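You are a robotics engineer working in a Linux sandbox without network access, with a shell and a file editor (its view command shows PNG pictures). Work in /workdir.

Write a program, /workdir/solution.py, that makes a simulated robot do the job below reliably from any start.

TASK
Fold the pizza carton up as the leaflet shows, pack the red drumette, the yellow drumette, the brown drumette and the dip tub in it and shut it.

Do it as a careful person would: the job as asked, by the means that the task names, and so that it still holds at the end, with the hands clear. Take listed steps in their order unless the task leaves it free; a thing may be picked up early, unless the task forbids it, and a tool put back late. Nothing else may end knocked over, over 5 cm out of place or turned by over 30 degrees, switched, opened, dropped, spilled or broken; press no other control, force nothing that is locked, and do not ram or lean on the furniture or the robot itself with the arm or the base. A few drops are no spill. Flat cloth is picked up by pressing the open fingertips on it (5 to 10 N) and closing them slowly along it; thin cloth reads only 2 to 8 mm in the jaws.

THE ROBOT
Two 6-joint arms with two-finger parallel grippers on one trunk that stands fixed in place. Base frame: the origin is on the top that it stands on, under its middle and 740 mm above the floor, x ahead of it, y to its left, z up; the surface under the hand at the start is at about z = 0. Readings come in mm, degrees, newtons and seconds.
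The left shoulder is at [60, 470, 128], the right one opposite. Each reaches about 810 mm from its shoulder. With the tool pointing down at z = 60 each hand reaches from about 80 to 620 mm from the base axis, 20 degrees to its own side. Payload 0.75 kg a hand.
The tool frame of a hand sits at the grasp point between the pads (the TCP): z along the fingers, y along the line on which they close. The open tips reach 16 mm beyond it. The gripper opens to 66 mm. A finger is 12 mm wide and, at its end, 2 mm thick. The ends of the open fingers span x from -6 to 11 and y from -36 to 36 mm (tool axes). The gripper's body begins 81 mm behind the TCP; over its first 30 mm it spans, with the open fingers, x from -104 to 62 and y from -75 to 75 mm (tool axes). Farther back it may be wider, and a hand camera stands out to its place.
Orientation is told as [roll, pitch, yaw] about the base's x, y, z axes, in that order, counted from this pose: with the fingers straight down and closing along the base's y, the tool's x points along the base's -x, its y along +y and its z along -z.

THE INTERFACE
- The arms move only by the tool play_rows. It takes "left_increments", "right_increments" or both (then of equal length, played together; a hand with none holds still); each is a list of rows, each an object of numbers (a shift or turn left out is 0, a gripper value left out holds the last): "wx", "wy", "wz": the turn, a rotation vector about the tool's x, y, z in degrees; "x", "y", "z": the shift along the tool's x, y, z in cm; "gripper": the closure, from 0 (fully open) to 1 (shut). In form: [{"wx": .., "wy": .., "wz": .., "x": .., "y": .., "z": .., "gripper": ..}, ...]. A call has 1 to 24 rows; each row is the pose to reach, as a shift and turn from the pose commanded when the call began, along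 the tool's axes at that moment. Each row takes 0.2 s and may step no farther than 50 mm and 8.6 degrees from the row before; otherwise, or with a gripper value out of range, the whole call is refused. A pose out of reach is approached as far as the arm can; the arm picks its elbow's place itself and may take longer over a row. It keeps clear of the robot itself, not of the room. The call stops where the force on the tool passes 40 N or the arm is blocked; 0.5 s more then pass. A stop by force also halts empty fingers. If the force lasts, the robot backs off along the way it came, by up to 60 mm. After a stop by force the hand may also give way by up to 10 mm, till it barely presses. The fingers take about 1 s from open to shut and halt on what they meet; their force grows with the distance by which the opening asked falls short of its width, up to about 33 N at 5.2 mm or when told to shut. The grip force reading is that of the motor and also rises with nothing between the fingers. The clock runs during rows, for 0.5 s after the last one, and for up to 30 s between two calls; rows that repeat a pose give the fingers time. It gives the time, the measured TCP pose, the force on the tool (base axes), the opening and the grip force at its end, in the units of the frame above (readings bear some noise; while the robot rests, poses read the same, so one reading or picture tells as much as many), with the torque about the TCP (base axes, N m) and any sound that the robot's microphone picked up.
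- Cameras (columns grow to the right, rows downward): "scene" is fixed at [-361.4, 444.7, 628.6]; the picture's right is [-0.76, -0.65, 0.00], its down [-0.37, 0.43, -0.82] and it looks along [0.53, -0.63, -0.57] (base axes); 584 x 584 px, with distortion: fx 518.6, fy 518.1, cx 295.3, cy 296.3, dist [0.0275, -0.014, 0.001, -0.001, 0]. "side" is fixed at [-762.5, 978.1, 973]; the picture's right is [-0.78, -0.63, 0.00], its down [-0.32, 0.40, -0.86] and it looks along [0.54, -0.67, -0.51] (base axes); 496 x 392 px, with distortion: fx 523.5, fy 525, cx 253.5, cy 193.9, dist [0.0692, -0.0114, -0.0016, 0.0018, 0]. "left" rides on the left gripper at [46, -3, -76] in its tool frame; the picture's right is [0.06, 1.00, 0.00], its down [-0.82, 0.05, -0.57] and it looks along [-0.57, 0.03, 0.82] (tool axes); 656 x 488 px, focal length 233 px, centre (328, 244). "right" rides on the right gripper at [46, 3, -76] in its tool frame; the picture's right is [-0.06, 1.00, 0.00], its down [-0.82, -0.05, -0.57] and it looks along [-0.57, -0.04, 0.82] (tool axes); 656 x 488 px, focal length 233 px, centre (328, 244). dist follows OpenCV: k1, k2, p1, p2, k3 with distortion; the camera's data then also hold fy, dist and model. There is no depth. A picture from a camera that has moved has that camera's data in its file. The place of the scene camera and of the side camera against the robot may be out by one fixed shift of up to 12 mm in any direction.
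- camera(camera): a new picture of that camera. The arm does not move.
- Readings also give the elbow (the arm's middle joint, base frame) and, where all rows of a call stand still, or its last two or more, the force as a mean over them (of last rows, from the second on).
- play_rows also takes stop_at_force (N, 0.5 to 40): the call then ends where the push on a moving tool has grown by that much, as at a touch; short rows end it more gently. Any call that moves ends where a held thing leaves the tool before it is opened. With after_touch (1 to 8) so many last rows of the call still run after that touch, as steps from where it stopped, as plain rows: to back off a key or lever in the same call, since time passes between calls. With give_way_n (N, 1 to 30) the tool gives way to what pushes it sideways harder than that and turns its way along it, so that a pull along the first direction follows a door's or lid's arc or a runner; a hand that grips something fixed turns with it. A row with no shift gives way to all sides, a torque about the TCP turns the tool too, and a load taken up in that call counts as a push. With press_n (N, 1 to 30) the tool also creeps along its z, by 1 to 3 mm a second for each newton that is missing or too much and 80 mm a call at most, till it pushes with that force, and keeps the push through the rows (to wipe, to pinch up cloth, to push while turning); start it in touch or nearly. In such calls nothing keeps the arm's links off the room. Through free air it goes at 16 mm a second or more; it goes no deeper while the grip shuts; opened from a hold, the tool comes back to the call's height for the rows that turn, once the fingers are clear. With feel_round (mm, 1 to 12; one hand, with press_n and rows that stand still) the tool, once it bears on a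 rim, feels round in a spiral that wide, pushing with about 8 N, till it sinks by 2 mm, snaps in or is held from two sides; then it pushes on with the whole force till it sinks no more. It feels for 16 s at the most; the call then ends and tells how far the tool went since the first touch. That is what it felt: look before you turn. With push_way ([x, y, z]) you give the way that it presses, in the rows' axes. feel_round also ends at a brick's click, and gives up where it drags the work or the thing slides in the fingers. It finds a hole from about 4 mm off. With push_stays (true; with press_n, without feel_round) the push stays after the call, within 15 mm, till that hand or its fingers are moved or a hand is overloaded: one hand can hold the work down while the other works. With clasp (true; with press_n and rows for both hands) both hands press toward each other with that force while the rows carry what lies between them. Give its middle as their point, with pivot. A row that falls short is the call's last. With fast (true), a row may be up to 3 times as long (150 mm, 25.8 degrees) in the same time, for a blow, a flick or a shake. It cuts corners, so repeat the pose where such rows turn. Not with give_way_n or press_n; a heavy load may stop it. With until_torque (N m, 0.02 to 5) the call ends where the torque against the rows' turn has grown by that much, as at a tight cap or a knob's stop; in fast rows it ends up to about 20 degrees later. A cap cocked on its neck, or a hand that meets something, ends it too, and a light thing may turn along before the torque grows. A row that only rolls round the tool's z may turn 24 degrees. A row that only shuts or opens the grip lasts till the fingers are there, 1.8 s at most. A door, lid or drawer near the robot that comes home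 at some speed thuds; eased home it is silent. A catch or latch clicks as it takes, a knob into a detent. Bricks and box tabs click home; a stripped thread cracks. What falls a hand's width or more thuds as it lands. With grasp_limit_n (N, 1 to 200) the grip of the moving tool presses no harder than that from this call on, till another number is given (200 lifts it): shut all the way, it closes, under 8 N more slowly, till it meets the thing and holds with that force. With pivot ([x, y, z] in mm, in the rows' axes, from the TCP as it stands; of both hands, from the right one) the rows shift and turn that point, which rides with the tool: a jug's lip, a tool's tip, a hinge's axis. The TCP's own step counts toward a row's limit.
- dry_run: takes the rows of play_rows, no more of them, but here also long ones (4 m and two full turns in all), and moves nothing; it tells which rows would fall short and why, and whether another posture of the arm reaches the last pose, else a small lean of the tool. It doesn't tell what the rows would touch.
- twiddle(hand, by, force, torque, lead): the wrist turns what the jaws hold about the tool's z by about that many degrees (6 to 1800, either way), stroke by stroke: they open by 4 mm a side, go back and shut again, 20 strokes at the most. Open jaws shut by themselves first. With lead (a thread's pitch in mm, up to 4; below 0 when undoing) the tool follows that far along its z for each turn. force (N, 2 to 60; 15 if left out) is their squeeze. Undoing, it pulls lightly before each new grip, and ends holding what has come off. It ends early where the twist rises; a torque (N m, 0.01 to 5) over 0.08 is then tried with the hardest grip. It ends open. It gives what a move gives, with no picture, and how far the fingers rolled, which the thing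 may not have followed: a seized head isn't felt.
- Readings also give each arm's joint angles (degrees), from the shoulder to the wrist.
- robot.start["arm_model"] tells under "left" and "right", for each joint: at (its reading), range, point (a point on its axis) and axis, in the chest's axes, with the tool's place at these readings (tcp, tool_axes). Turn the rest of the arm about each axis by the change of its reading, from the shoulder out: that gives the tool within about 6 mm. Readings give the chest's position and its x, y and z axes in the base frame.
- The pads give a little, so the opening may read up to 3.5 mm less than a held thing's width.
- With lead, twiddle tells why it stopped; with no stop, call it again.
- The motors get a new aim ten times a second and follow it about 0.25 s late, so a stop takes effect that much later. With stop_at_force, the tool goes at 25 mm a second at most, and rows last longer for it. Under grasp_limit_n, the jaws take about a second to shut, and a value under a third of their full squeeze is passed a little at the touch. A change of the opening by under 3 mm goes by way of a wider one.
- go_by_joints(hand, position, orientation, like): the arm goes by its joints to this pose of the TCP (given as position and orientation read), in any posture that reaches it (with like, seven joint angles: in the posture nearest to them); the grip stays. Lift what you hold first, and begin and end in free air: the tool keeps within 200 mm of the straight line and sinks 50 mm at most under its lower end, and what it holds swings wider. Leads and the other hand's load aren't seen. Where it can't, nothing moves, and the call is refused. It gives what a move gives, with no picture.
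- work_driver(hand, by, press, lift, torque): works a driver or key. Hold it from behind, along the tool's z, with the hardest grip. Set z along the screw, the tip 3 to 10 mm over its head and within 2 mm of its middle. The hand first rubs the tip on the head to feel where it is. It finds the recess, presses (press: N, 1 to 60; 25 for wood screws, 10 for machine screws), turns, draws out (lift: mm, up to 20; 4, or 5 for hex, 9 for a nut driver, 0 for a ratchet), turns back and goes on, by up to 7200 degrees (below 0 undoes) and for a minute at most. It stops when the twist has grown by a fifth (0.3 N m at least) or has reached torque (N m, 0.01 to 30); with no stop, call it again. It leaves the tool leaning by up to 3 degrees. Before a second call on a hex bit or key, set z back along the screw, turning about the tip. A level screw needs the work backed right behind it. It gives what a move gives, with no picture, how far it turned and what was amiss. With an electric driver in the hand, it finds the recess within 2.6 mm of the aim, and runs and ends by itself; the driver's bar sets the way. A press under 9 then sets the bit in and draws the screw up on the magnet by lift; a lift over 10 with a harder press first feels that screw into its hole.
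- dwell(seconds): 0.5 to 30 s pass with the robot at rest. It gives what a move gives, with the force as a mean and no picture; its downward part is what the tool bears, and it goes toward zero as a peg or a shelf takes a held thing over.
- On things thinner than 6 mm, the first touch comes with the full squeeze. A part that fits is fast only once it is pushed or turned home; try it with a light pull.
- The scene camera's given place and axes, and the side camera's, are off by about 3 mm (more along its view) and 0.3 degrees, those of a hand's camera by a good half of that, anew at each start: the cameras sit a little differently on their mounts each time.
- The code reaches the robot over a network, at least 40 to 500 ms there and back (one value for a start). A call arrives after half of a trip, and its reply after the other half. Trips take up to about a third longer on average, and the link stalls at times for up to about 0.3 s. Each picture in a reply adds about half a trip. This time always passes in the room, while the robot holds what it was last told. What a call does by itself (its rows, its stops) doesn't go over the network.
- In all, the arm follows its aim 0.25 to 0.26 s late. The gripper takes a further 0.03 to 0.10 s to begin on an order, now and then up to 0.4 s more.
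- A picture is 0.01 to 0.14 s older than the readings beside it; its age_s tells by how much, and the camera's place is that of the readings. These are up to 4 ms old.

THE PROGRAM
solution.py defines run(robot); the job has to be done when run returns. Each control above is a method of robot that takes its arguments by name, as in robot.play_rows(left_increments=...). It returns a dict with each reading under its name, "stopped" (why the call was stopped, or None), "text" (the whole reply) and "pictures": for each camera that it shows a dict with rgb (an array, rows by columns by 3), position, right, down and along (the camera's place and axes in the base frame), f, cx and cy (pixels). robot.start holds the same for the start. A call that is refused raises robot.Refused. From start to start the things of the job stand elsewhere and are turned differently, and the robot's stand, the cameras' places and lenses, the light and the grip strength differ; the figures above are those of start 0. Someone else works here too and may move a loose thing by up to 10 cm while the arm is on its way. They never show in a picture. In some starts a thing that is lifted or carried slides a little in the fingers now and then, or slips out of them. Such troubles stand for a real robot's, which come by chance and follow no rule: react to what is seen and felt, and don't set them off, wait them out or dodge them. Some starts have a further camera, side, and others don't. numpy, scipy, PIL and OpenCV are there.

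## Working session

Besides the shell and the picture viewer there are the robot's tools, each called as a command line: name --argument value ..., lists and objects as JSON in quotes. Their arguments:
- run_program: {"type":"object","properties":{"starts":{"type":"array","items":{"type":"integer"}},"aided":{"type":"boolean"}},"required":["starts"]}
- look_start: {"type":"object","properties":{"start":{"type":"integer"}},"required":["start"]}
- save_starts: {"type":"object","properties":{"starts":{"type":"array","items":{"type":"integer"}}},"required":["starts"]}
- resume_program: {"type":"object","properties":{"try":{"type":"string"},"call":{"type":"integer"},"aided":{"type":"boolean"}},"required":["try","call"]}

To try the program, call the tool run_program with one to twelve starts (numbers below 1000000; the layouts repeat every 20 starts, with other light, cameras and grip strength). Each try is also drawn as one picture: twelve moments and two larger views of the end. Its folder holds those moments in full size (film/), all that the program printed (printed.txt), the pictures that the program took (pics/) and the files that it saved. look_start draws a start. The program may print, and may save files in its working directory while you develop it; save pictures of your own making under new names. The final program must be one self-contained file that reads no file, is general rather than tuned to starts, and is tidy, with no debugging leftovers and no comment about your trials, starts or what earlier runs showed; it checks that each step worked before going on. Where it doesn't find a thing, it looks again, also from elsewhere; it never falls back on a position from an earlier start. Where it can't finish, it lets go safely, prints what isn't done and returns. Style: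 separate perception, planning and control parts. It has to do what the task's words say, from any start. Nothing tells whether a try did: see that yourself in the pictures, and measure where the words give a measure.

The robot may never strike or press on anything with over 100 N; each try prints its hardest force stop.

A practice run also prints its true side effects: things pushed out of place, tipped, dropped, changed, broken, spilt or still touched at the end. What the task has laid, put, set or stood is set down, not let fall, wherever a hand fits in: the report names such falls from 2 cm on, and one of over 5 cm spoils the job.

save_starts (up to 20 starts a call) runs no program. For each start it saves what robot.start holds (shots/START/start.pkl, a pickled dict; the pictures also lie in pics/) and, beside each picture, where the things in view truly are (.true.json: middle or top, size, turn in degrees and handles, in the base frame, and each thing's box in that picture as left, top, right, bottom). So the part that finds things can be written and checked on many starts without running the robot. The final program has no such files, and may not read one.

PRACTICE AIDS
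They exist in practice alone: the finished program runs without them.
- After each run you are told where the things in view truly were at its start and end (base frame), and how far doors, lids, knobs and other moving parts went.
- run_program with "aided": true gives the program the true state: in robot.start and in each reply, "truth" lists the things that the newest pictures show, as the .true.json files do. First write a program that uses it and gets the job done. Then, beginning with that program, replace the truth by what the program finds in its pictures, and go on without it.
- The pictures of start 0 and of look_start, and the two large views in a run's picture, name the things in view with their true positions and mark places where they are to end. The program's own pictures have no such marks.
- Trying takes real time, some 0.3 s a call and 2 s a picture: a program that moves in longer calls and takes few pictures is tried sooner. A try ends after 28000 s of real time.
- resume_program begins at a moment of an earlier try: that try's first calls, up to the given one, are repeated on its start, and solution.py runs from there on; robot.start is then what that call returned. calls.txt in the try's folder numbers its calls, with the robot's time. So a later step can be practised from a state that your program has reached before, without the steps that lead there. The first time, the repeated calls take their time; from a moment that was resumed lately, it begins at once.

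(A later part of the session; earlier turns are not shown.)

```bash
cd /workdir && cat p/f_moves.py
```

```text
# ======================================================================================
# Planning: the hands' moves for each stage, in the carton's frame
# ======================================================================================

BERTHS = {"red drumette": (-47, -23, 90), "yellow drumette": (0, -23, -90), "brown drumette": (47, -23, 90), TUB: (24, 47, 90)}
CARRY_HEIGHT = 72.0
BACK_SWING = 104.0
STEEP, LANDED, SHUT = 38.0, 149.0, 172.0


class Step(NamedTuple):
    """A pose, an opening and a downward push to go to; what is None stays as it is."""
    pose: np.ndarray = None
    opening: float = None
    push: float = None
    speed: float = 25.0  # mm a row
    spin: float = 6.0  # degrees a row


def crease_frame(name, angles, along=0.0):
    """On a panel's crease, at the underside of its parent: x across the crease, z to the inside."""
    return panel_frames(angles)[PANELS[name]["parent"]] @ PANELS[name]["crease"] @ pose(along * Y)


def astride(frame, flip, angle, depth, sway=0.0):
    """Fingers on both sides of a panel at this angle, their tips so far from its crease."""
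    panel = frame @ pose(CARD / 2 * Z, turn(-Y, angle - 90))
    return panel @ with_tip_at(depth * Z, turn(X, sway) @ pointing(90 * flip))


def between_tips(tip, other, flip, way):
    """Tool pose with the two fingertips at these points, pointing as nearly as it can this way."""
    y = flip * (tip - other) / norm(tip - other)
    x = np.cross(y, way) / norm(np.cross(y, way))
    return with_tip_at((tip + other) / 2, np.c_[x, y, np.cross(x, y)])


class Pinch(NamedTuple):
    """A hand across a crease: one fingertip on the card inside it, one at the panel's edge."""
    frame: np.ndarray
    flip: int

    def inner(self, roll, opening, x, z=CARD):
        return self.frame @ with_tip_at([x, 0, z], turn(-Y, roll) @ pointing(90 * self.flip), self.flip * opening / 2)

    def outer(self, roll, opening, x, z=0.0):
        return self.inner(roll, -opening, x, z)


def clear_of_carton(options, *shapes):
    """The options with which the gripper's body stays off the carton, as it is folded in these shapes."""
    radii, card = GRIPPER_BALLS[FINGER_BALLS:, 3], cKDTree(carton_points(*shapes))
    return [option for option in options if (card.query(option.gripper[:, FINGER_BALLS:])[0] - radii).min() > 3]


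def rests(angles, spots, leans):
    """Ways to rest the fingertips on flat card, at any of these spots."""
    return clear_of_carton([fixed_to_carton(hand, [with_tip_at((*spot, z), pointing(yaw, *lean)) for z in (CARD + 75, CARD)], "rest", lean[0])
                            for hand in HANDS for spot in spots for yaw in (0, 90, 180, 270) for lean in leans(yaw)], angles)


def holds(angles, upright=False, later=None):
    """The ways to grip the standing walls."""
    walls = dict.fromkeys(handles(angles), 0.0)
    if angles["inner wall"] > 80:
        walls["front wall"] = 3.3  # it is folded double
    found = []
    for (name, inward), flip, along, sway in itertools.product(walls.items(), (1, -1), (0, -45, 45), (0, -20, 20, -40, 40)):
        if abs(along - 0.7 * sway) <= 60:  # else the fingers would lean into a corner
            frame = crease_frame(name, angles, along) @ pose(-inward * X)
            tools = [astride(frame, flip, angle, depth, sway) for angle in [min(angles[name] + 8, 90)] + [91] * upright for depth in (76, 24)]
            found += [fixed_to_carton(hand, tools, name, abs(sway) + abs(along) / 3) for hand in HANDS]
    return clear_of_carton(found, angles, later or angles)


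def slide_holds(angles, contents):
    """The ways to move the open carton: by a wall, or else, without turning it, with the fingertips on what lies flat."""
    spots = [(0, 0), (-40, -40), (40, -40), (-40, 50), (40, 50)]
    spots += [spot for wall, spot in (("back wall", (0, 190)), ("front wall", (-45, -130)), ("front wall", (45, -130))) if angles[wall] < 4]
    found = holds(angles) + [rest._replace(cost=rest.cost + 150)
                             for rest in rests(angles, spots, lambda yaw: [(0, 0), (25, yaw), (25, yaw + 180)])]
    return [hold for hold in found if lid_turn(angles) < 115
            and norm(contents[:, :2] - apply(hold.tools(pose())[1], FINGERTIP)[:2], axis=1).min(initial=99) > 14]


def viewpoint(room, hand, mount, points, card, yaws):
    """The tool pose from which a hand's camera has the best view of these points."""
    middle = points.mean(0) * [1, 1, 0]
    heading = atan2(*(SHOULDER[hand] - middle)[1::-1])
    back, aside, height, yaw, lean = np.array(list(itertools.product(range(-120, 361, 60), (-70, 0, 70), (110, 170, 230), yaws, (0, 20, 35)))).T
    rot = pointing(heading + 180 + yaw, lean, heading)
    tools = pose(middle + np.c_[back, aside, height] @ turn(Z, heading).T - rot @ FINGERTIP, rot)
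    gaps = (cKDTree(card).query(apply(tools, GRIPPER_BALLS[:, :3]))[0] - GRIPPER_BALLS[:, 3]).min(1)
    seen = apply(inv(tools @ mount), points)
    x, y, z = np.moveaxis(seen, -1, 0)
    in_view = (np.abs(x) < 1.3 * z) & (-z < y) & (y < 0.1 * z)
    for share in np.arange(0.1, 0.8, 0.1):
        in_view &= room.gap(points + share * ((tools @ mount)[:, None, :3, 3] - points)) > 0
    worth = (in_view * (200 / np.maximum(norm(seen, axis=-1), 200)) ** 2).mean(1) * (1 - np.abs(yaw - np.mean(yaws)) / 500)
    worth *= (room.ease(hand, tools[:, None]) > 0.7) & (gaps > 30) & (norm((SHOULDER[hand] - middle)[:2]) - back > 215)
    if worth.max() < 0.02:
        raise Trouble(f"the {hand} hand has no view of it")
    return tools[worth.argmax()]


def held_need(angles, options, later=None, upright=False, **more):
    """One hand works while the other holds a wall."""
    later = {**angles, **(later or {})}
    return Need(carton_points(angles, later), options, holds(angles, upright, later), **more)


def pinch_need(name, angles):
    """Room to raise a panel; the blank drifts inward on the way."""
    width, drift = PANEL_WIDTH[name], 10 + max(0.0, 40 - angles[name]) / 2
    alongs = {"side": (20, -20, 50, -50), "wing": (0, -25, 25), "flap": (0, -45, 45)}[name.split()[-1]]
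    options = []
    for hand, flip, along in itertools.product(HANDS, (1, -1), alongs):
        frame = crease_frame(name, angles, along)
        pinch = Pinch(frame, flip)
        tools = [pinch.outer(-5, 66, width + 8, 70), pinch.outer(-5, 66, width + 8), pinch.inner(45, 45, -15)]
        if name != "flap":
            tools.append(astride(frame, flip, 142, 14))
        if "wing" in name:
            tools.append(pinch.inner(45, 22, -40))
        options.append(fixed_to_carton(hand, tools, (flip, along), abs(along) / 3))
    points = carton_points(*({**angles, name: angle} for angle in (angles[name], 45, 90, 135)))
    return Need(np.vstack([points, points - drift * crease_frame(name, angles)[:3, 0]]), clear_of_carton(options, angles))


def ear_arc(name, angles):
    """Points through which the fingers sweep an ear in. They follow the ear with its side a little short of upright."""
    side = name.split()[0] + " side"
    crease = PANELS[name]["crease"]
    touched = (crease[:3, 3] + 43 * crease[:3, 0]) * [132 / 116, 1, 0]

    def tip(angle, off):
        return apply(panel_frames({side: max(77, angles[side]), name: angle})[name], touched - off * Z)

    first, top = max(0.0, angles[name] - 5), 178 if "back" in name else 150
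    arc = [tip(first, 30 - first / 10)] + [tip(angle, 8) for angle in np.linspace(first, top, 11)]
    back = [tip(top - 30, 8), tip(top - 60, 8), tip(top - 85, 14)]
    return np.array([arc[0] + 55 * Z, *arc, *back, back[-1] + 55 * Z])


def ear_need(name, angles):
    """While the sides are loose, the wedge of upright fingers must not face the ear: it would push the side over."""
    tips = ear_arc(name, angles)[[0, 1, 5, 8, 12, 16]]
    ways = [(yaw, lean, 90 if lean or "back" in name else 52) for yaw in (-90, -45, 0, 45, 90) for lean in (0, 20)]
    return held_need(angles, [leaning_home(hand, tips, *way, how=way) for hand in HANDS for way in ways])


def front_point(wall, bend, far, off):
    """The point so far along the inner wall and so far off its outer face. The wall top's crease gives first."""
    top = min(bend - min(bend / 2, 12), 88)
    return apply(panel_frames({"front wall": wall, "wall top": top, "inner wall": bend - top})["inner wall"], [0, -141.2 - far, -off])


def front_lift(flip, along, steepest):
    """Tool poses with which one finger gets under the front's edge, swings the front wall up and creases the wall top."""
    def under(wall, bend=0.0, off=0.0):
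        slope = np.clip(0.8 * wall + 0.25 * bend + 12, 52, steepest)
        _, y, z = front_point(wall, bend, 34, off + 12 * max(0.0, sin(slope - 6 - wall - bend)))
        return pinch.outer(slope - 90, 60, -86.5 - y, max(4.0, z))

    pinch = Pinch(crease_frame("front wall", {}, along), flip)
    ready = pinch.outer(-38, 60, 116, 4)
    return np.array([shifted(ready, 50 * Z), ready, *(under(wall, min(wall / 2, 14)) for wall in range(0, 91, 10)),
                     *(under(93, bend) for bend in (35, 55, 72, 86)), under(88, 60), under(65, 42), under(46, 36, 22)])


def lift_need(angles):
    options = [fixed_to_carton(hand, front_lift(*how)[[0, 1, 2, 6, 11, 15, 18]], how, abs(how[1]) / 3)
               for hand in HANDS for how in itertools.product((1, -1), (0, -42, 42), (58, 90))]
    return held_need(angles, options, {"front wall": 45}, upright=True)


def front_roll(angles, flip, sign):
    """Steps with which one finger rolls the inner wall over. The other first pushes the nearer side upright, so that
    its ear sinks under the wall top, and then goes round to back the front wall."""
    def step(wall, bend, far, off, lean, other=None):
        tip = front_point(wall, bend, far, off) + 62 * sign * X
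        other = tip + [57 * sign, 3, -27] if other is None else np.array(other) * [sign, 1, 1]
        return Step(between_tips(tip, other, flip, turn(X, lean) @ -Z), norm(tip - other), speed=7)

    wall, bend = angles["front wall"], angles["wall top"] + angles["inner wall"]
    far = np.interp(bend, (50, 90), (30, -6))  # an inner wall that is far over already is met at its crease
    touch = step(wall, bend, far, 6, np.clip(70 - 0.6 * (wall + bend), 14, 38))
    return [touch._replace(pose=shifted(touch.pose, [0, -30, 50]), speed=25),
            touch._replace(pose=shifted(touch.pose, [0, -24, 0]), speed=15), touch,
            step(65, bend + 10, far, 3, 14), step(78, max(56, bend), far / 2 + 17, 2, 6), step(89, max(72, bend), 33, 1, 0),
            step(89, max(80, bend), 33, 1, 0, (115, -50, 24)),
            step(89, max(80, bend), 33, 1, 0, (92, -56, 31)), step(90, max(90, bend), 34, 0, 0, (92, -56, 31)),
            step(90, 104, 35, 0, 0, (92, -56, 31)), step(90, 120, 35, 2, 0, (94, -60, 30)), step(90, 122, 35, 2, 0, (103, -82, 30)),
            step(90, 123, 35, 1, 0, (95, -100, 30)), step(90, 125, 35, 1, 0, (77, -99, 30)), step(90, 135, 37, 1, 0, (63, -93, 26)),
            step(90, 144, 39, 1, 0, (62, -91, 20)), step(90, 152, 41, 1, 0, (62, -91, 16)), step(90, 160, 41, 1, 0, (62, -92, 15))]


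def front_grip(flip, sign, angle, depth):
    return astride(crease_frame("front wall", {}, 62 * sign) @ pose((-3.5, 0, depth)), flip, angle, 0)


def roll_need(angles):
    def tools(flip, sign):
        steps = front_roll(angles, flip, sign)
        return [steps[i].pose for i in (0, 1, 4, 6, 7, 10, 12, 17)] + [front_grip(flip, sign, *how) for how in ((100, 8), (84, 8), (90, 70))]

    options = [fixed_to_carton(hand, tools(flip, sign), (flip, sign)) for hand in HANDS for flip in (1, -1) for sign in (1, -1)]
    return held_need(angles, options, upright=True, fits=lambda option, hold: hold.how == SIDES[option.how[1] > 0])


def press_need(angles):
    """The hand presses on the wall top, and may have to squeeze the wall once more."""
    def tools(x, yaw, sway, flip):
        return ([with_tip_at((x, -83, z), turn(Y, sway) @ pointing(yaw)) for z in (90, 51)]
                + [astride(crease_frame("front wall", {}, x) @ pose(-3.3 * X), flip, 90, depth, sway) for depth in (76, 14)])

    return Need(carton_points(angles), [fixed_to_carton(hand, tools(*how), cost=abs(how[0]) + abs(how[2])) for hand in HANDS
                                        for how in itertools.product((0, -30, 30), (90, -90), (0, -20, 20), (1, -1))])


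def back_lift(angles, flip, along):
    """Tool poses with which one finger gets under the flap and swings the lid up by it."""
    pinch, flap = Pinch(crease_frame("back wall", {}, along), flip), angles["flap"]

    def under(swing, off=0.0):
        slope, lid = np.clip(0.5 * swing + 50, 52, 100), max(min(swing / 4, 10), swing - 91)
        shape = {"back wall": swing - lid, "lid": lid, "flap": flap + min(swing, 6)}
        off += 21 * max(0.0, sin(slope - 6 - swing - flap))
        _, y, z = apply(panel_frames(shape)["flap"], [0, 313, -off])
        return pinch.outer(slope - 90, 56, y - 86.5, z if swing else 5.0)

    ready, rest = shifted(under(0), 24 * Y), springs_back_to(90) + springs_back_to(BACK_SWING - 90)
    return np.array([shifted(ready, 50 * Z), ready, *map(under, np.linspace(0, BACK_SWING, 15)),
                     *map(under, np.linspace(BACK_SWING, rest, 7)[1:]), under(rest - 4, 25)])


def back_need(angles):
    options = [fixed_to_carton(hand, back_lift(angles, flip, along)[[0, 1, 2, 6, 10, 13, 16]], (flip, along), abs(along) / 3)
               for hand in HANDS for flip in (1, -1) for along in (0, -50, 50)]
    shapes = [{**angles, "back wall": wall, "lid": lid} for wall, lid in ((0, 0), (25, 0), (55, 0), (90, BACK_SWING - 90))]
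    pins = rests(shapes[-1], [(0, 10), (-40, 10), (40, 10)], lambda yaw: [(20, -90), (25, -45), (25, -135), (30, -10), (30, -170)])
    return Need(carton_points(*shapes), options, pins)


def grips(name, upright):
    """(tool pose in the thing's frame, cost): across the thick end of a drumette, or across the tub's rim. A tub that
    lies on its side is gripped aslant, so that the hand can stand it up."""
    def grip(rot):
        return with_tip_at(30 * Z + 16 * rot[:, 2] if name == TUB else (-17, 0, 6), rot)

    return [(grip(turn(Y, sway) @ pointing(yaw)), abs(sway)) for yaw in (0, 180)
            for sway in ((0, -18, 18, -32, 32) if upright else (-26, -38, -50, -60))]


def picks(room, name, thing, card=np.empty((0, 3))):
    """The ways to pick a thing up, clear of these points of the carton: (hand, turn about the thing, grip, cost)."""
    found, upright = [], thing[2, 2] > 0.9
    for hand, spun, (grip, cost) in itertools.product(HANDS, range(0, 360, 30) if name == TUB and upright else [0], grips(name, upright)):
        tool = thing @ pose(rot=turn(Z, spun)) @ grip
        ease = room.ease(hand, np.array([[shifted(tool, CARRY_HEIGHT * Z), tool]]), (name, "dish"))[0]
        over_table = (apply(np.array([tool, grip]), GRIPPER_BALLS[:, :3])[..., 2] - GRIPPER_BALLS[:, 3])[:, FINGER_BALLS:].min() - 8
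        gap = (cdist(card, apply(tool, GRIPPER_BALLS[:, :3])) - GRIPPER_BALLS[:, 3]).min(initial=over_table)
        found.append((hand, spun, grip, cost + Need.price(min(ease, gap / AT_EASE["gap"]))))
    return sorted((pick for pick in found if pick[3] < np.inf), key=lambda pick: pick[3])


def berth(name, contents):
    """A thing's own place in the carton; if something has fallen there, the nearest one that is free."""
    places = np.array([BERTHS[name], *itertools.product(range(-48, 49, 8), range(-40, 49, 8), (0, 90))], float)
    outlines = apply(flat_pose(places), np.vstack([part for part, _ in SHAPES[name]]))[..., :2]
    gaps = cKDTree(contents[:, :2]).query(outlines)[0].min(1)
    costs = norm(places[:, :2] - places[0, :2], axis=1) - 60 * np.minimum(gaps, 8)
    return places[0 if gaps[0] > 3 else np.where(np.abs(outlines - [0, 4]).max((1, 2)) < 75, costs, np.inf).argmin()]


def pack_need(name, ways_to_pick, contents, angles):
    x, y, yaw = berth(name, contents)
    best = {}
    for (hand, spun, grip, cost), about in itertools.product(ways_to_pick[::-1], (0, 180)):
        tool = pose((x, y, CARD), turn(Z, yaw + about)) @ grip
        best[hand, about, grip.tobytes()] = fixed_to_carton(hand, [shifted(tool, CARRY_HEIGHT * Z), tool], (spun, grip), cost + about / 10)
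    points = carton_points(angles)
    elbow_room = points[np.abs(points[:, 1]) < 90] * [1.2, 1.2, 1]
    return Need(np.vstack([points, elbow_room]), clear_of_carton(best.values(), angles))


def tub_move(room, tub, card, swept):
    """(way to pick it, tool pose where it is put): takes the tub far from where the carton will pass. The table may
    end just beyond the right arm's foot."""
    spots = np.array(list(itertools.product(range(0, 551, 25), range(-450, 601, 25), [0])), float)
    free = np.minimum(cKDTree(swept).query(spots[:, :2])[0], 1.5 * room.gap(spots + 20 * Z, (TUB,)))
    costs = 0.05 * norm(spots - tub[:3, 3], axis=1) - np.minimum(free, 130)
    spots, costs = spots[free > 50], costs[free > 50]
    found, seen = (np.inf,), set()
    for hand, spun, grip, cost in picks(room, TUB, tub, card):
        if (hand, grip.tobytes()) not in seen and len(spots):
            seen.add((hand, grip.tobytes()))
            for about in range(0, 360, 30):
                tools = pose(spots, turn(Z, about)) @ grip
                ease = room.ease(hand, np.stack([pose(CARRY_HEIGHT * Z) @ tools, tools], 1), (TUB,))
                prices = costs + (cost + Need.price(ease)) / 4
                if prices.min() < found[0]:
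                    found = prices.min(), (hand, spun, grip), tools[prices.argmin()]
    return found[1:]


def dish_drags(room, dish, shifts, card):
    """For each shift of the dish: (cost, hand, fingertips' pose in its frame), with the tips between the drumettes."""
    found, card = [(np.inf, None, None)] * len(shifts), cKDTree(card)
    for hand, y, yaw, lean in itertools.product(HANDS, (-31, 31), (90, -90), (0, -20, 20)):
        above, down = (with_tip_at((0, y, DISH_FLOOR + z), pointing(yaw, lean)) for z in (75, 0))
        tools = pose(shifts[:, None] * np.r_[0, np.linspace(0, 1, 15), 1][:, None]) @ dish @ np.array([above, *[down] * 15, above])
        off_card = (card.query(apply(tools, GRIPPER_BALLS[:, :3]), distance_upper_bound=70)[0] - GRIPPER_BALLS[:, 3]).min((1, 2))
        costs = abs(lean) + Need.price(room.ease(hand, tools[:, [0, 1, 8, -2, -1]], ("dish", TUB))) + 10 * np.maximum(25 - off_card, 0)
        found = [min(old, (cost, hand, down), key=lambda drag: drag[0]) for old, cost in zip(found, costs)]
    return found


def dish_points():
    return np.array(list(itertools.product(np.linspace(-62, 62, 6), np.linspace(-100, 100, 9), [12])))


def dish_shift(room, dish, card, swept):
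    """The shift that takes the dish, in a straight line, far from where the carton will pass."""
    shifts = np.array(list(itertools.product(range(-200, 401, 25), range(-100, 501, 25), [0])), float)
    passed = apply(dish, dish_points()) + shifts[:, None, None] * np.linspace(0.1, 1, 10)[:, None, None]
    gaps = np.minimum(room.gap(passed, ("dish", TUB)), cKDTree(card[:, :2]).query(passed[..., :2])[0]).min((1, 2))
    able = (gaps > 12) & (passed[:, -1, :, 0].min(1) > TABLE_EDGE + 20)
    free = cKDTree(swept).query(passed[able, -1, :, :2])[0].min(1)
    costs = 0.12 * norm(shifts[able], axis=1) - np.minimum(free, 70) + [drag[0] / 4 for drag in dish_drags(room, dish, shifts[able], card)]
    return shifts[able][costs.argmin()] if np.isfinite(costs).any() else None


def lid_turn(angles):
    """How far the lid is over. It stays beyond LANDED only with its flap at the front wall."""
    return angles["back wall"] + angles["lid"]


def flap_point(wall, lid, flap, x, off, far=24.0):
    """A point off the flap's outer face, so far from its crease."""
    return apply(panel_frames({"back wall": wall, "lid": lid, "flap": flap})["flap"], [x, 298 + far, -off])


def lid_swing(angles, x, yaw, lean, towards):
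    """Steps with which the rear hand swings the lid over, and later stands behind the back wall. A low lid is taken by
    its flap; a steep one is met on its back, wherever it stands."""
    def step(tip, share=1.0, speed=16):
        return Step(with_tip_at(tip, pointing(yaw, lean * share, towards)), speed=speed)

    wall, lid, flap = (angles[name] for name in ("back wall", "lid", "flap"))
    wall, lid, flap, far = (26, 26, 0, -16) if lid_turn(angles) > STEEP else (wall, lid, flap, 22)
    shapes = [*np.linspace((wall, lid), (90, lid + 14), 6), *np.linspace((90, lid + 14), (90, 62), 5)[1:]]
    ready, over = flap_point(wall, lid, flap, -1.3 * x, 28, far + 2), np.interp(wall + lid, (40, 140), (0, 1))
    swing = [step(ready + 50 * Z, over), step(ready, over)]
    swing += [step(flap_point(*shape, flap + 6, -1.3 * x, 4, far), share) for shape, share in zip(shapes, np.linspace(over, 1, 10))]
    back = [step((-1.3 * x, -55, 155)), step((0, 70, 110)), step((x, 108, 75)), step((x, 106, 30), speed=12), step((x, 93, 30), speed=4)]
    return swing, back


def flap_tuck(angles, x, flip, sway):
    """Steps with which the front hand rests on the front wall, takes the lid over, pokes the flap in behind the inner
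    wall, and presses the lid down with its other finger."""
    def step(tip, lean, opening, speed):
        rot = turn(Y, sway) @ turn(X, lean) @ pointing(90 - 90 * flip)
        return Step(with_tip_at(tip, rot, -flip * opening / 2), opening, speed=speed)

    flap = 57 if lid_turn(angles) > STEEP else angles["flap"]
    rest = [step((x, -85, z), 40, 3, speed) for z, speed in ((95, 25), (59, 12), (51, 3))]
    take = [step((x, -122, 72), 38, 10, 14), step((x, -130, 125), 34, 25, 14), step(flap_point(90, 62, flap, x, 22), 30, 46, 14),
            step(flap_point(90, 64, flap + 9, x, 1), 30, 46, 5)]
    poke = [step(flap_point(*shape, x, 1), 30, 46, 3) for shape in np.linspace((90, 65, max(72, flap + 18)), (90, 72, 110), 4)]
    sink = [step((x, -72, 66), 30, 46, 4), step((x, -73, 57), 30, 46, 4), step((x, -74, 56), 22, 40, 4)]
    press = [step((x, -84, 57), 12, 40, 4), step((x, -86, 58), -6, 40, 4)]
    if lid_turn(angles) > LANDED:
        return take[:1], [step((x, -100, 68), 30, 46, 12)], sink[:1], sink, press
    return rest, take, poke, sink, press


def shut_need(angles):
    options, helpers, landed = [], [], lid_turn(angles) > LANDED
    for x in (-40, 40):
        for yaw, leaning in itertools.product((0, 90, 180, 270), ((18, 90), (25, 90 + x), (25, 90 + 2 * x))):
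            swing, back = lid_swing(angles, x, yaw, *leaning)
            steps = ([back[2], back[-1]] if landed else [swing[i] for i in (0, 1, 7, -1, -1)]) + [back[-1], back[-1]]
            options += [fixed_to_carton(hand, [step.pose for step in steps], (x, yaw, *leaning), leaning[0]) for hand in HANDS]
        for flip, sway in itertools.product((1, -1), (0, -22, 22)):
            rest, take, poke, _, press = flap_tuck(angles, x, flip, sway)
            steps = ([rest[0], take[0]] if landed else [rest[0], rest[2], rest[2], rest[2], take[2]]) + [poke[-1], press[-1]]
            helpers += [fixed_to_carton(hand, [step.pose for step in steps], (x, flip, sway), abs(sway)) for hand in HANDS]
    shapes = [angles] + [{**angles, "back wall": wall, "lid": lid} for wall, lid in ((60, 10), (90, 15), (90, 60)) if not landed]
    return Need(carton_points(*shapes), options, helpers, lambda option, helper: option.how[0] == helper.how[0], in_step=True)


def leaflet_stages(ways_to_pick, contents):
    """The job's stages in the leaflet's order; within a group the order is free."""
    def panels(names, need, angle):
        return [Stage(name, functools.partial(need, name), {name: angle}) for name in names]

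    def packing(name):
        return [Stage(name, lambda angles: pack_need(name, ways_to_pick(name), contents(), angles), {})]

    return [panels(SIDES, pinch_need, 70), panels(FRONT_EARS, ear_need, 72),
            [Stage("front wall", lift_need, {"front wall": 46, "wall top": 33})],
            [Stage("inner wall", roll_need, dict.fromkeys(LOCKED, 90))], [Stage("tabs", press_need, {})],
            panels(("right back ear", "left back ear"), ear_need, 88),
            panels(("right wing", "left wing"), pinch_need, 96) + panels(["flap"], pinch_need, 45),
            [Stage("back wall", back_need, {"back wall": 30})], *map(packing, BERTHS),
            [Stage("lid", shut_need, {"back wall": 88, "lid": 90, "flap": 88})]]
```

```bash
cd /workdir && ls runs/104_start206 runs/104_start206/film; ls runs/104_start206/pics | tail -60; cat runs/104_start206/printed.txt; tail -90 runs/104_start206/calls.txt | cut -c1-220
```

```text
runs/104_start206:
calls.txt
film
film.png
pics
printed.txt
solution.py

runs/104_start206/film:
00_0s.png
01_113s.png
02_279s.png
03_420s.png
04_594s.png
05_669s.png
06_836s.png
07_948s.png
08_1050s.png
09_1104s.png
10_1135s.png
11_1150s.png
566_left.json
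566_left.png
570_left.json
570_left.png
571_scene.json
571_scene.png
573_left.json
573_left.png
591_left.json
591_left.png
593_left.json
593_left.png
597_left.json
597_left.png
598_scene.json
598_scene.png
601_left.json
601_left.png
605_left.json
605_left.png
606_scene.json
606_scene.png
609_left.json
609_left.png
613_left.json
613_left.png
614_scene.json
614_scene.png
615_left.json
615_left.png
616_scene.json
616_scene.png
619_left.json
619_left.png
623_left.json
623_left.png
624_scene.json
624_scene.png
627_left.json
627_left.png
631_left.json
631_left.png
632_scene.json
632_scene.png
635_left.json
635_left.png
639_left.json
639_left.png
640_scene.json
640_scene.png
643_left.json
643_left.png
647_left.json
647_left.png
648_scene.json
648_scene.png
649_left.json
649_left.png
650_scene.json
650_scene.png
moving the dish: stopped in row 5 (left hand): the force on the tool passed its limit at 47 N (the readings are from after the stop); the commanded pose is now the measured one
moving the dish: stopped in row 6 (left hand): the force on the tool passed its limit at 46 N (the readings are from after the stop); the commanded pose is now the measured one
moving the dish: stopped in row 6 (left hand): the force on the tool passed its limit at 50 N (the readings are from after the stop); the commanded pose is now the measured one
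returning the dish: moving the dish: no success in 4 tries
moving the dish: stopped in row 6 (left hand): the force on the tool passed its limit at 46 N (the readings are from after the stop); the commanded pose is now the measured one
moving the dish: stopped in row 6 (left hand): the force on the tool passed its limit at 60 N (the readings are from after the stop); the commanded pose is now the measured one
moving the dish: stopped in row 9 (left hand): the force on the tool passed its limit at 56 N (the readings are from after the stop); the commanded pose is now the measured one
moving the dish: stopped in row 8 (left hand): the force on the tool passed its limit at 41 N (the readings are from after the stop); the commanded pose is now the measured one
returning the dish: moving the dish: no success in 4 tries
Giving up. returning the dish: no success in 2 tries
Not done: red drumette, yellow drumette, brown drumette, dip tub, lid.
536 1031.0 s play_rows
537 1036.1 s play_rows
538 1039.6 s play_rows
539 1039.8 s camera
540 1043.0 s play_rows
541 1047.0 s play_rows
542 1049.1 s play_rows
543 1049.2 s camera
544 1049.5 s camera
545 1055.3 s play_rows
546 1055.5 s camera
547 1058.2 s play_rows
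548 1059.1 s play_rows
549 1060.2 s play_rows
550 1061.2 s play_rows
551 1062.3 s play_rows
552 1063.7 s play_rows
553 1065.4 s play_rows
554 1066.7 s play_rows
555 1068.0 s play_rows
556 1069.3 s play_rows
557 1070.6 s play_rows
558 1071.9 s play_rows
559 1073.2 s play_rows
560 1074.3 s play_rows
561 1075.4 s play_rows
562 1076.5 s play_rows
563 1078.3 s play_rows
564 1078.5 s camera
565 1080.0 s play_rows
566 1080.1 s camera
567 1082.3 s play_rows
568 1084.2 s play_rows
569 1085.7 s play_rows
570 1085.8 s camera
571 1086.1 s camera
572 1087.8 s go_by_joints
573 1088.7 s play_rows
574 1088.8 s camera
575 1091.1 s play_rows
576 1093.0 s play_rows
577 1094.4 s play_rows
578 1094.6 s camera
579 1094.9 s camera
580 1096.5 s go_by_joints
581 1097.4 s play_rows
582 1097.6 s camera
583 1099.9 s play_rows
584 1101.8 s play_rows
585 1103.2 s play_rows
586 1103.4 s camera
587 1103.7 s camera
588 1104.6 s camera
589 1104.9 s camera
590 1108.8 s go_by_joints
591 1110.2 s play_rows
592 1110.3 s camera
593 1112.6 s play_rows
594 1114.5 s play_rows
595 1116.0 s play_rows
596 1116.1 s camera
597 1116.4 s camera
598 1118.0 s go_by_joints
599 1119.4 s play_rows
600 1119.6 s camera
601 1121.9 s play_rows
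602 1123.8 s play_rows
603 1125.3 s play_rows
604 1125.5 s camera
605 1125.8 s camera
606 1127.3 s go_by_joints
607 1128.7 s play_rows
608 1128.9 s camera
609 1131.5 s play_rows
610 1133.4 s play_rows
611 1134.9 s play_rows
612 1135.1 s camera
613 1135.4 s camera
614 1137.0 s go_by_joints
615 1137.9 s play_rows
616 1138.1 s camera
617 1140.9 s play_rows
618 1142.8 s play_rows
619 1144.3 s play_rows
620 1144.5 s camera
621 1144.8 s camera
622 1145.6 s camera
623 1145.9 s camera
624 1147.3 s go_by_joints
625 1149.4 s play_rows
```

```bash
cd /workdir && cat p/m_arms.py p/l_eyes.py; ls runs/104_start206/pics/*.png | sed -n '1,400p' | awk -F/ '{print $NF}' | tr '\n' ' '
```

```text
# ======================================================================================
# Control: the arms
# ======================================================================================


def rows_between(a, b, speed, spin):
    """How many rows it takes from one pose to another."""
    way = max(norm(b[:3, 3] - a[:3, 3]) / speed, norm(rotvec(a[:3, :3].T @ b[:3, :3])) / spin)
    return max(1, int(np.ceil(way - 1e-6)))


class Arm:
    """What an arm was last told."""

    def __init__(self, hand, reply):
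        self.told = read_tool(reply, hand)
        self.q = read_joints(reply, hand)
        self.way = np.zeros(6)
        self.opening = FULL_OPENING
        self.push = 0.0
        self.bearing = 0.0  # the finger that carries the push: -1, 1, or 0 for both
        self.anchored = False


class Arms:
    """Moves the tools along true poses: allows for the arms' errors, their sag, friction and give."""

    def __init__(self, robot, estimate):
        self.robot, self.estimate, self.reply = robot, estimate, robot.start
        self.arm = {hand: Arm(hand, robot.start) for hand in HANDS}
        self.clicks = 0

    def reading(self, hand, what):
        return self.reply[f"{hand}_{what}"]

    def joints(self, hand):
        return read_joints(self.reply, hand)

    def tool(self, hand):
        return self.estimate.tool(hand, self.joints(hand))

    def goal(self, hand):
        return self.estimate.tool(hand, self.arm[hand].q)

    def _halt(self, hands, why):
        """A move has ended early: from now on the arms count from where they are."""
        for hand in hands:
            arm = self.arm[hand]
            arm.told, arm.q, arm.push, arm.anchored = read_tool(self.reply, hand), self.joints(hand), 0.0, False
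            arm.opening = max(self.reading(hand, "opening"), 0.1)
        raise Trouble(why)

    def _call(self, control, hands, **arguments):
        try:
            self.reply = getattr(self.robot, control)(**arguments)
        except self.robot.Refused as refusal:
            self._halt(hands, str(refusal))

    def _command(self, hand, tool):
        """Rows count from the pose last commanded; a move by joints makes that pose a known one."""
        angles = Rotation.from_matrix(tool[:3, :3] @ TOOL_DOWN).as_euler("xyz", degrees=True)
        self._call("go_by_joints", [hand], hand=hand, position=tool[:3, 3].tolist(), orientation=angles.tolist(),
                   like=np.insert(self.arm[hand].q, 2, 0.0).tolist())

    def anchor(self, hand):
        arm = self.arm[hand]
        arm.way = np.zeros(6)
        arm.told = tool_pose(hand, arm.q + joint_lag(hand, arm.q, arm.way))
        self._command(hand, arm.told)
        arm.anchored = True

    def _samples(self, hand, steps):
        """(tool pose, opening, push) for each row."""
        arm, rows = self.arm[hand], []
        last = (self.goal(hand), arm.opening, arm.push)
        for step in steps:
            goal = tuple(old if new is None else new for old, new in zip(last, step))
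            count = max(rows_between(last[0], goal[0], step.speed, step.spin),
                        int(np.ceil(max((goal[2] - last[2]) / 6, (last[2] - goal[2]) / 12))))
            for share in np.arange(1, count + 1) / count:
                opening = last[1] + (goal[1] - last[1]) * share if last[1] > 0 and goal[1] > 0 else goal[1]
                rows.append((blend(last[0], goal[0], share), opening, last[2] + (goal[2] - last[2]) * share))
            last = goal
        return rows

    def _aims(self, hand, samples):
        """(pose to command, opening) for each row, from what the arm was last told on."""
        arm = self.arm[hand]
        aims = [(arm.told, arm.opening)]
        for tool, opening, push in samples:
            q = self.estimate.joints(hand, tool)
            arm.way = np.clip(arm.way + (q - arm.q) / 0.15, -1, 1)
            width = opening if opening > 0 else self.reading(hand, "opening")
            give = joint_spring(hand, q, -push * Z, FINGERTIP + arm.bearing * width / 2 * Y)
            arm.told = tool_pose(hand, q + joint_lag(hand, q, arm.way) + give)
            arm.q, arm.opening, arm.push = q, opening, push
            aims.append((arm.told, opening))
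        return aims

    @staticmethod
    def _rows(aims):
        rows = []
        for (_, before), (tool, opening) in zip(aims, aims[1:]):
            change = inv(aims[0][0]) @ tool
            row = dict(zip(("wx", "wy", "wz", "x", "y", "z"), np.r_[rotvec(change[:3, :3]), change[:3, 3] / 10].tolist()))
            if abs(opening - before) > 1e-6:
                row["gripper"] = float(np.clip(1 - opening / FULL_OPENING, 0, 1))
            rows.append(row)
        return rows

    def move(self, paths, carrying=False, **options):
        """Plays {hand: steps} together."""
        samples = {hand: self._samples(hand, steps) for hand, steps in paths.items()}
        count = max(map(len, samples.values()))
        for hand, rows in samples.items():
            rows += rows[-1:] * (count - len(rows))
            if joint_margin(self.estimate.joints(hand, np.array([row[0] for row in rows]))).min() < min(0.5, joint_margin(self.arm[hand].q) - 1):
                raise Trouble(f"the {hand} hand can't reach")
        aims = {hand: self._aims(hand, rows) for hand, rows in samples.items()}
        for i in range(count, 0, -1):
            parts = max(rows_between(rows[i - 1][0], rows[i][0], 48, 8.3) for rows in aims.values())
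            for rows in aims.values():
                rows[i:i] = [(blend(rows[i - 1][0], rows[i][0], k / parts), rows[i][1]) for k in range(1, parts)]
        self._play(aims, carrying, options)

    def _play(self, aims, carrying, options):
        done, count = 0, len(next(iter(aims.values()))) - 1
        while done < count:
            rows = {f"{hand}_increments": self._rows(aims[hand][done:done + 25]) for hand in aims}
            self._call("play_rows", aims, **rows, **options)
            self.clicks += (self.reply.get("heard") or "").count("click")
            stopped = self.reply["stopped"]
            for hand in aims:
                self.arm[hand].anchored &= not any("out of reach" in key for key in self.reply)
            if not stopped:
                done += 24
            elif "left the tool" in stopped and not carrying:  # only card that came off the fingers
                done += int(re.search(r"row (\d+)", stopped).group(1))
                for hand in aims:
                    self._command(hand, aims[hand][done][0])
            else:
                self._halt(aims, stopped)

    def fingertip(self, hand):
        """The tip that carries the push, in the tool's frame."""
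        return FINGERTIP + self.arm[hand].bearing * self.reading(hand, "opening") / 2 * Y

    def land(self, hand, steps, level):
        """Ends these steps with a light touch on a surface at this height, and learns the arm's error from it."""
        for push in (5.0, 9.0, 13.0) + (15.0,) * 8:
            self.move({hand: steps + [Step(push=push), Step()]})
            if self.reading(hand, "wrist_force")[2] > 5.5:
                return self.estimate.touch(hand, self.joints(hand), self.fingertip(hand), level)
            steps = [Step(shifted(self.goal(hand), -Z))] * (push > 9)
        self._halt([hand], f"the {hand} hand finds nothing to rest on")

    def push_for(self, hand, force):
        """The push to ask for next, so that the hand comes to press with this force."""
        return max(0.0, self.arm[hand].push + np.clip(0.6 * (force - self.reading(hand, "wrist_force")[2]), -9, 9))

    def bear(self, hand, force):
        """Presses down where the hand rests, with about this force."""
        for _ in range(6):
            if abs(self.reading(hand, "wrist_force")[2] - force) < 3:
                return
            self.move({hand: [Step(push=self.push_for(hand, force)), Step()]})

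    def drag(self, hand, tools, force):
        """Keeps pressing with about this force while the hand goes through these poses."""
        for some in np.array_split(tools, len(tools) // 3 + 1):
            self.move({hand: [Step(tool, push=self.push_for(hand, force), speed=14, spin=4) for tool in some]})

    def follow(self, hand, route, opening=None, carrying=False):
        """Goes through free air through these joint angles."""
        if not self.arm[hand].anchored:
            self.anchor(hand)
        steps, last = [], self.arm[hand].q
        for q in route:
            for count in itertools.count(1):
                tools = [self.estimate.tool(hand, between) for between in np.linspace(last, q, count + 1)]
                if all(rows_between(a, b, 38, 7.2) == 1 for a, b in zip(tools, tools[1:])):
                    break
            steps += [Step(tool, opening, speed=45, spin=8) for tool in tools[1:]]
            last = q
        self.move({hand: steps}, carrying)
        if norm((self.tool(hand) - self.goal(hand))[:3, 3]) > 7:
            self.anchor(hand)



# ======================================================================================
# Perception: keeping track of everything
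# ======================================================================================


class Eyes:
    """Takes the pictures, and keeps the estimate, the things' poses and the room up to date."""

    def __init__(self, robot, estimate, room):
        self.robot, self.estimate, self.room = robot, estimate, room
        self.rng = np.random.default_rng(0)
        self.views = [View(name, picture, estimate) for name, picture in robot.start["pictures"].items()]
        self.things, self.packed = {}, {}  # poses in the room, and in the carton's frame
        self.before, self.handled = estimate.x.copy(), False  # the state at the last look; was the carton touched since?
        self.unsure = set()  # panels that were moved and haven't been seen well since
        self.shapes = []  # the rival outcomes of the last move, if it has several
        self.locked = False  # the tabs hold the front and the sides square

    def look(self, *cameras):
        self.views = [View(name, self.robot.camera(camera=name)["pictures"][name], self.estimate) for name in cameras]
        return self.views

    def _note(self, name, found):
        if name == "dish" and found[:3, 0] @ self.things.get(name, found)[:3, 0] < 0:
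            found = found @ pose(rot=turn(Z, 180))  # it looks the same both ways
        self.things[name] = found
        x, y, _ = apply(inv(self.estimate.carton), found[:3, 3])
        self.packed.pop(name, None)
        if abs(x) < 80 and abs(y) < 76 and found[2, 2] > 0.9 and self.locked:
            self.packed[name] = inv(self.estimate.carton) @ found
        elif name in SOLIDS:
            self.room.set(name, SOLIDS[name](found))

    def is_tub_down(self):
        return self.things[TUB][2, 2] < 0.9

    def contents(self):
        """Points of the things in the carton, in its frame."""
        return np.vstack([np.empty((0, 3)), *(apply(at, part) for name, at in self.packed.items() for part, _ in SHAPES[name])])

    def find(self, name, views, in_passing=False):
        """Tells if a thing is found in these pictures."""
        if name == "leaflet":
            found, share, area = fit_thing(views, name, leaflet_places())
            found = found if share > 0.7 and area > 300 else None
        else:
            near = [name, *DRUMETTES] if name == "dish" else [name]
            found = sight_thing(views, name, [self.things[other][:3, 3] for other in near if other in self.things], in_passing)
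        if found is not None:
            self._note(name, found)
        return found is not None

    def spot(self, hand, name, *others):
        """Has a close look at a thing, and at others that may be near it."""
        views = self.look(hand)
        for other in others:
            self.find(other, views)
        if not self.find(name, views):
            raise Trouble(f"the {name} isn't where it was")

    def find_blank(self, views):
        """Tells if the flat blank is found in these pictures."""
        estimate, fits = self.estimate, []
        for view in views:
            for place in blank_places(view, 8 if view.name == "scene" else 3):
                x, cov = estimate.x.copy(), estimate.cov.copy()
                x[estimate.PLACE] = place
                cov[estimate.PLACE, estimate.PLACE] += np.diag([18, 18, 3]) ** 2
                fits.append(align([view], x, cov, self.rng) + (view,))
        x, cov, _, view = max(fits, key=lambda fit: fit[2])
        found = match_quality([view], x) > 0.8
        if found:
            estimate.x, estimate.cov, self.before = x, cov, x.copy()
        return found

    def expect(self, place, mm, degrees, angles=None, otherwise=()):
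        """Takes in what a move should have done to the carton, how far that may be out, and how else it may have ended."""
        estimate = self.estimate
        self.handled, self.shapes = True, [angles, *otherwise] if otherwise else []
        estimate.x[estimate.PLACE] += np.r_[place[:2] - estimate.place[:2], wrap(place[2] - estimate.place[2])]
        estimate.doubt(estimate.PLACE, [mm, mm, degrees])
        for panel, angle in (angles or {}).items():
            self._assume(panel, angle)
            self.unsure.add(panel)

    def _assume(self, panel, angle):
        stopped = panel == "back wall" and angle > 80  # by the sides' ends
        self.estimate.reset(panel, min(angle, 89) if stopped else angle, 2.5 if stopped else 8)

    def _allow_for_creep(self, hands):
        """The arms' errors change with their posture, and folded card creeps, unless the front locks it."""
        estimate, angles = self.estimate, self.estimate.angles(self.before)
        creep = 2.5 if self.handled else 1.0
        estimate.doubt(estimate.PLACE, [1.5, 1.5, 0.5])
        estimate.doubt(estimate.ANGLES, [0.3 if angle < 4 else 1.0 if panel in FRONT[1:] else creep for panel, angle in angles.items()])
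        for panel in ("back wall", "lid") if angles["back wall"] < 4 and "back wall" not in self.unsure else ():
            estimate.reset(panel, 0, 0.2)
        for panel in LOCKED if self.locked else ():
            estimate.reset(panel, 90, 1.5)
            self.unsure.discard(panel)
        for first in (12 * HANDS.index(hand) for hand in hands):
            estimate.doubt(slice(first, first + 12), [0.06] * 6 + [0] * 3 + [0.2] * 3)

    def _fit(self, views):
        fits = []
        for shape in self.shapes or [{}]:
            for panel, angle in shape.items():
                self._assume(panel, angle)
            fits.append(fit_carton(views, self.estimate, self.unsure, self.before, self.rng))
        return max(fits, key=lambda fit: fit[0])

    def _seek(self, views):
        """Looks for the carton between where it was and where it should be, and all around."""
        estimate = self.estimate
        expected = estimate.x.copy(), estimate.cov.copy()
        guesses = list(np.linspace(self.before, estimate.x, 5))
        for shift in itertools.product((-100, -50, 0, 50, 100), (-100, -50, 0, 50, 100), (-20, 0, 20)):
            guesses.append(estimate.x.copy())
            guesses[-1][estimate.PLACE] += shift
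        estimate.doubt(estimate.PLACE, [22, 22, 8])
        fits = [align(views, guess, estimate.cov, self.rng, reaches=(30,)) for guess in guesses]
        estimate.x[estimate.PLACE] = max(fits, key=lambda fit: fit[2])[0][estimate.PLACE]
        fit = self._fit(views)
        estimate.x, estimate.cov = expected
        return fit

    def _fit_afresh(self, views, hands):
        """A fit that doesn't trust what was learnt about these arms."""
        estimate = self.estimate
        learnt = estimate.x.copy(), estimate.cov.copy()
        for hand in hands:
            estimate.forget_arm(hand)
        estimate.doubt(estimate.PLACE, [3, 3, 0.7])
        fit = self._fit(views)
        estimate.x, estimate.cov = learnt
        return fit

    def check(self, *hands):
        """Has a look at the carton with these hands' cameras, and from afar if it was handled or seems to have moved."""
        estimate = self.estimate
        views = self.look(*hands, "scene") if self.handled or not hands else self.look(*hands)
        self._allow_for_creep(hands)
        best = self._fit(views)
        if not is_convincing(views, best[1]) and views[-1].name != "scene":
            self.views = views = views + self.look("scene")
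            best = self._fit(views)
        if not is_convincing(views, best[1]):
            best = max(best, self._seek(views), key=lambda fit: fit[0])
        if not is_convincing(views, best[1]):
            fresh = self._fit_afresh(views, hands)
            best = fresh if fresh[0] > best[0] + 0.15 and is_convincing(views, fresh[1]) else best
        if best[0] < 0.6:
            raise Trouble("the carton isn't seen")
        _, estimate.x, estimate.cov = best
        self.before, self.handled = estimate.x.copy(), False
        self.unsure = {panel for panel in self.unsure if estimate.spread(panel) > 4}
000_left.png 000_right.png 000_scene.png 000_side.png 007_right.png 009_right.png 012_right.png 018_left.png 020_left.png 023_left.png 025_scene.png 029_right.png 031_right.png 042_right.png 047_left.png 066_left.png 069_left.png 075_left.png 076_scene.png 079_right.png 093_right.png 094_scene.png 096_right.png 108_right.png 109_scene.png 111_right.png 121_right.png 122_scene.png 124_right.png 131_right.png 132_scene.png 135_left.png 141_left.png 142_scene.png 144_left.png 148_left.png 149_scene.png 151_left.png 155_left.png 156_scene.png 158_left.png 170_left.png 171_scene.png 173_left.png 183_left.png 184_scene.png 186_left.png 190_left.png 191_scene.png 193_left.png 202_left.png 203_scene.png 205_left.png 212_left.png 213_scene.png 217_right.png 221_left.png 222_scene.png 226_left.png 227_scene.png 230_right.png 234_left.png 235_scene.png 239_left.png 240_scene.png 244_left.png 248_left.png 249_scene.png 253_right.png 259_left.png 260_scene.png 268_left.png 269_scene.png 274_left.png 279_left.png 280_scene.png 283_left.png 288_right.png 289_scene.png 306_right.png 307_scene.png 312_left.png 317_left.png 318_scene.png 320_left.png 324_left.png 325_scene.png 329_right.png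 333_left.png 334_scene.png 338_left.png 339_scene.png 342_right.png 346_left.png 347_scene.png 351_left.png 352_scene.png 356_left.png 370_left.png 371_scene.png 373_left.png 385_left.png 386_scene.png 388_left.png 397_left.png 398_scene.png 400_left.png 407_left.png 408_scene.png 410_left.png 423_left.png 424_scene.png 427_left.png 439_left.png 440_scene.png 442_left.png 452_left.png 453_scene.png 455_left.png 464_left.png 465_scene.png 467_left.png 473_left.png 474_scene.png 476_left.png 488_left.png 489_scene.png 491_left.png 503_left.png 504_scene.png 506_left.png 516_left.png 517_scene.png 519_left.png 528_left.png 529_scene.png 531_left.png 537_left.png 538_scene.png 540_left.png 544_left.png 545_scene.png 549_right.png 555_left.png 561_left.png 562_scene.png 566_left.png 570_left.png 571_scene.png 573_left.png 591_left.png 593_left.png 597_left.png 598_scene.png 601_left.png 605_left.png 606_scene.png 609_left.png 613_left.png 614_scene.png 615_left.png 616_scene.png 619_left.png 623_left.png 624_scene.png 627_left.png 631_left.png 632_scene.png 635_left.png 639_left.png 640_scene.png 643_left.png 647_left.png 648_scene.png 649_left.png 650_scene.png 
```

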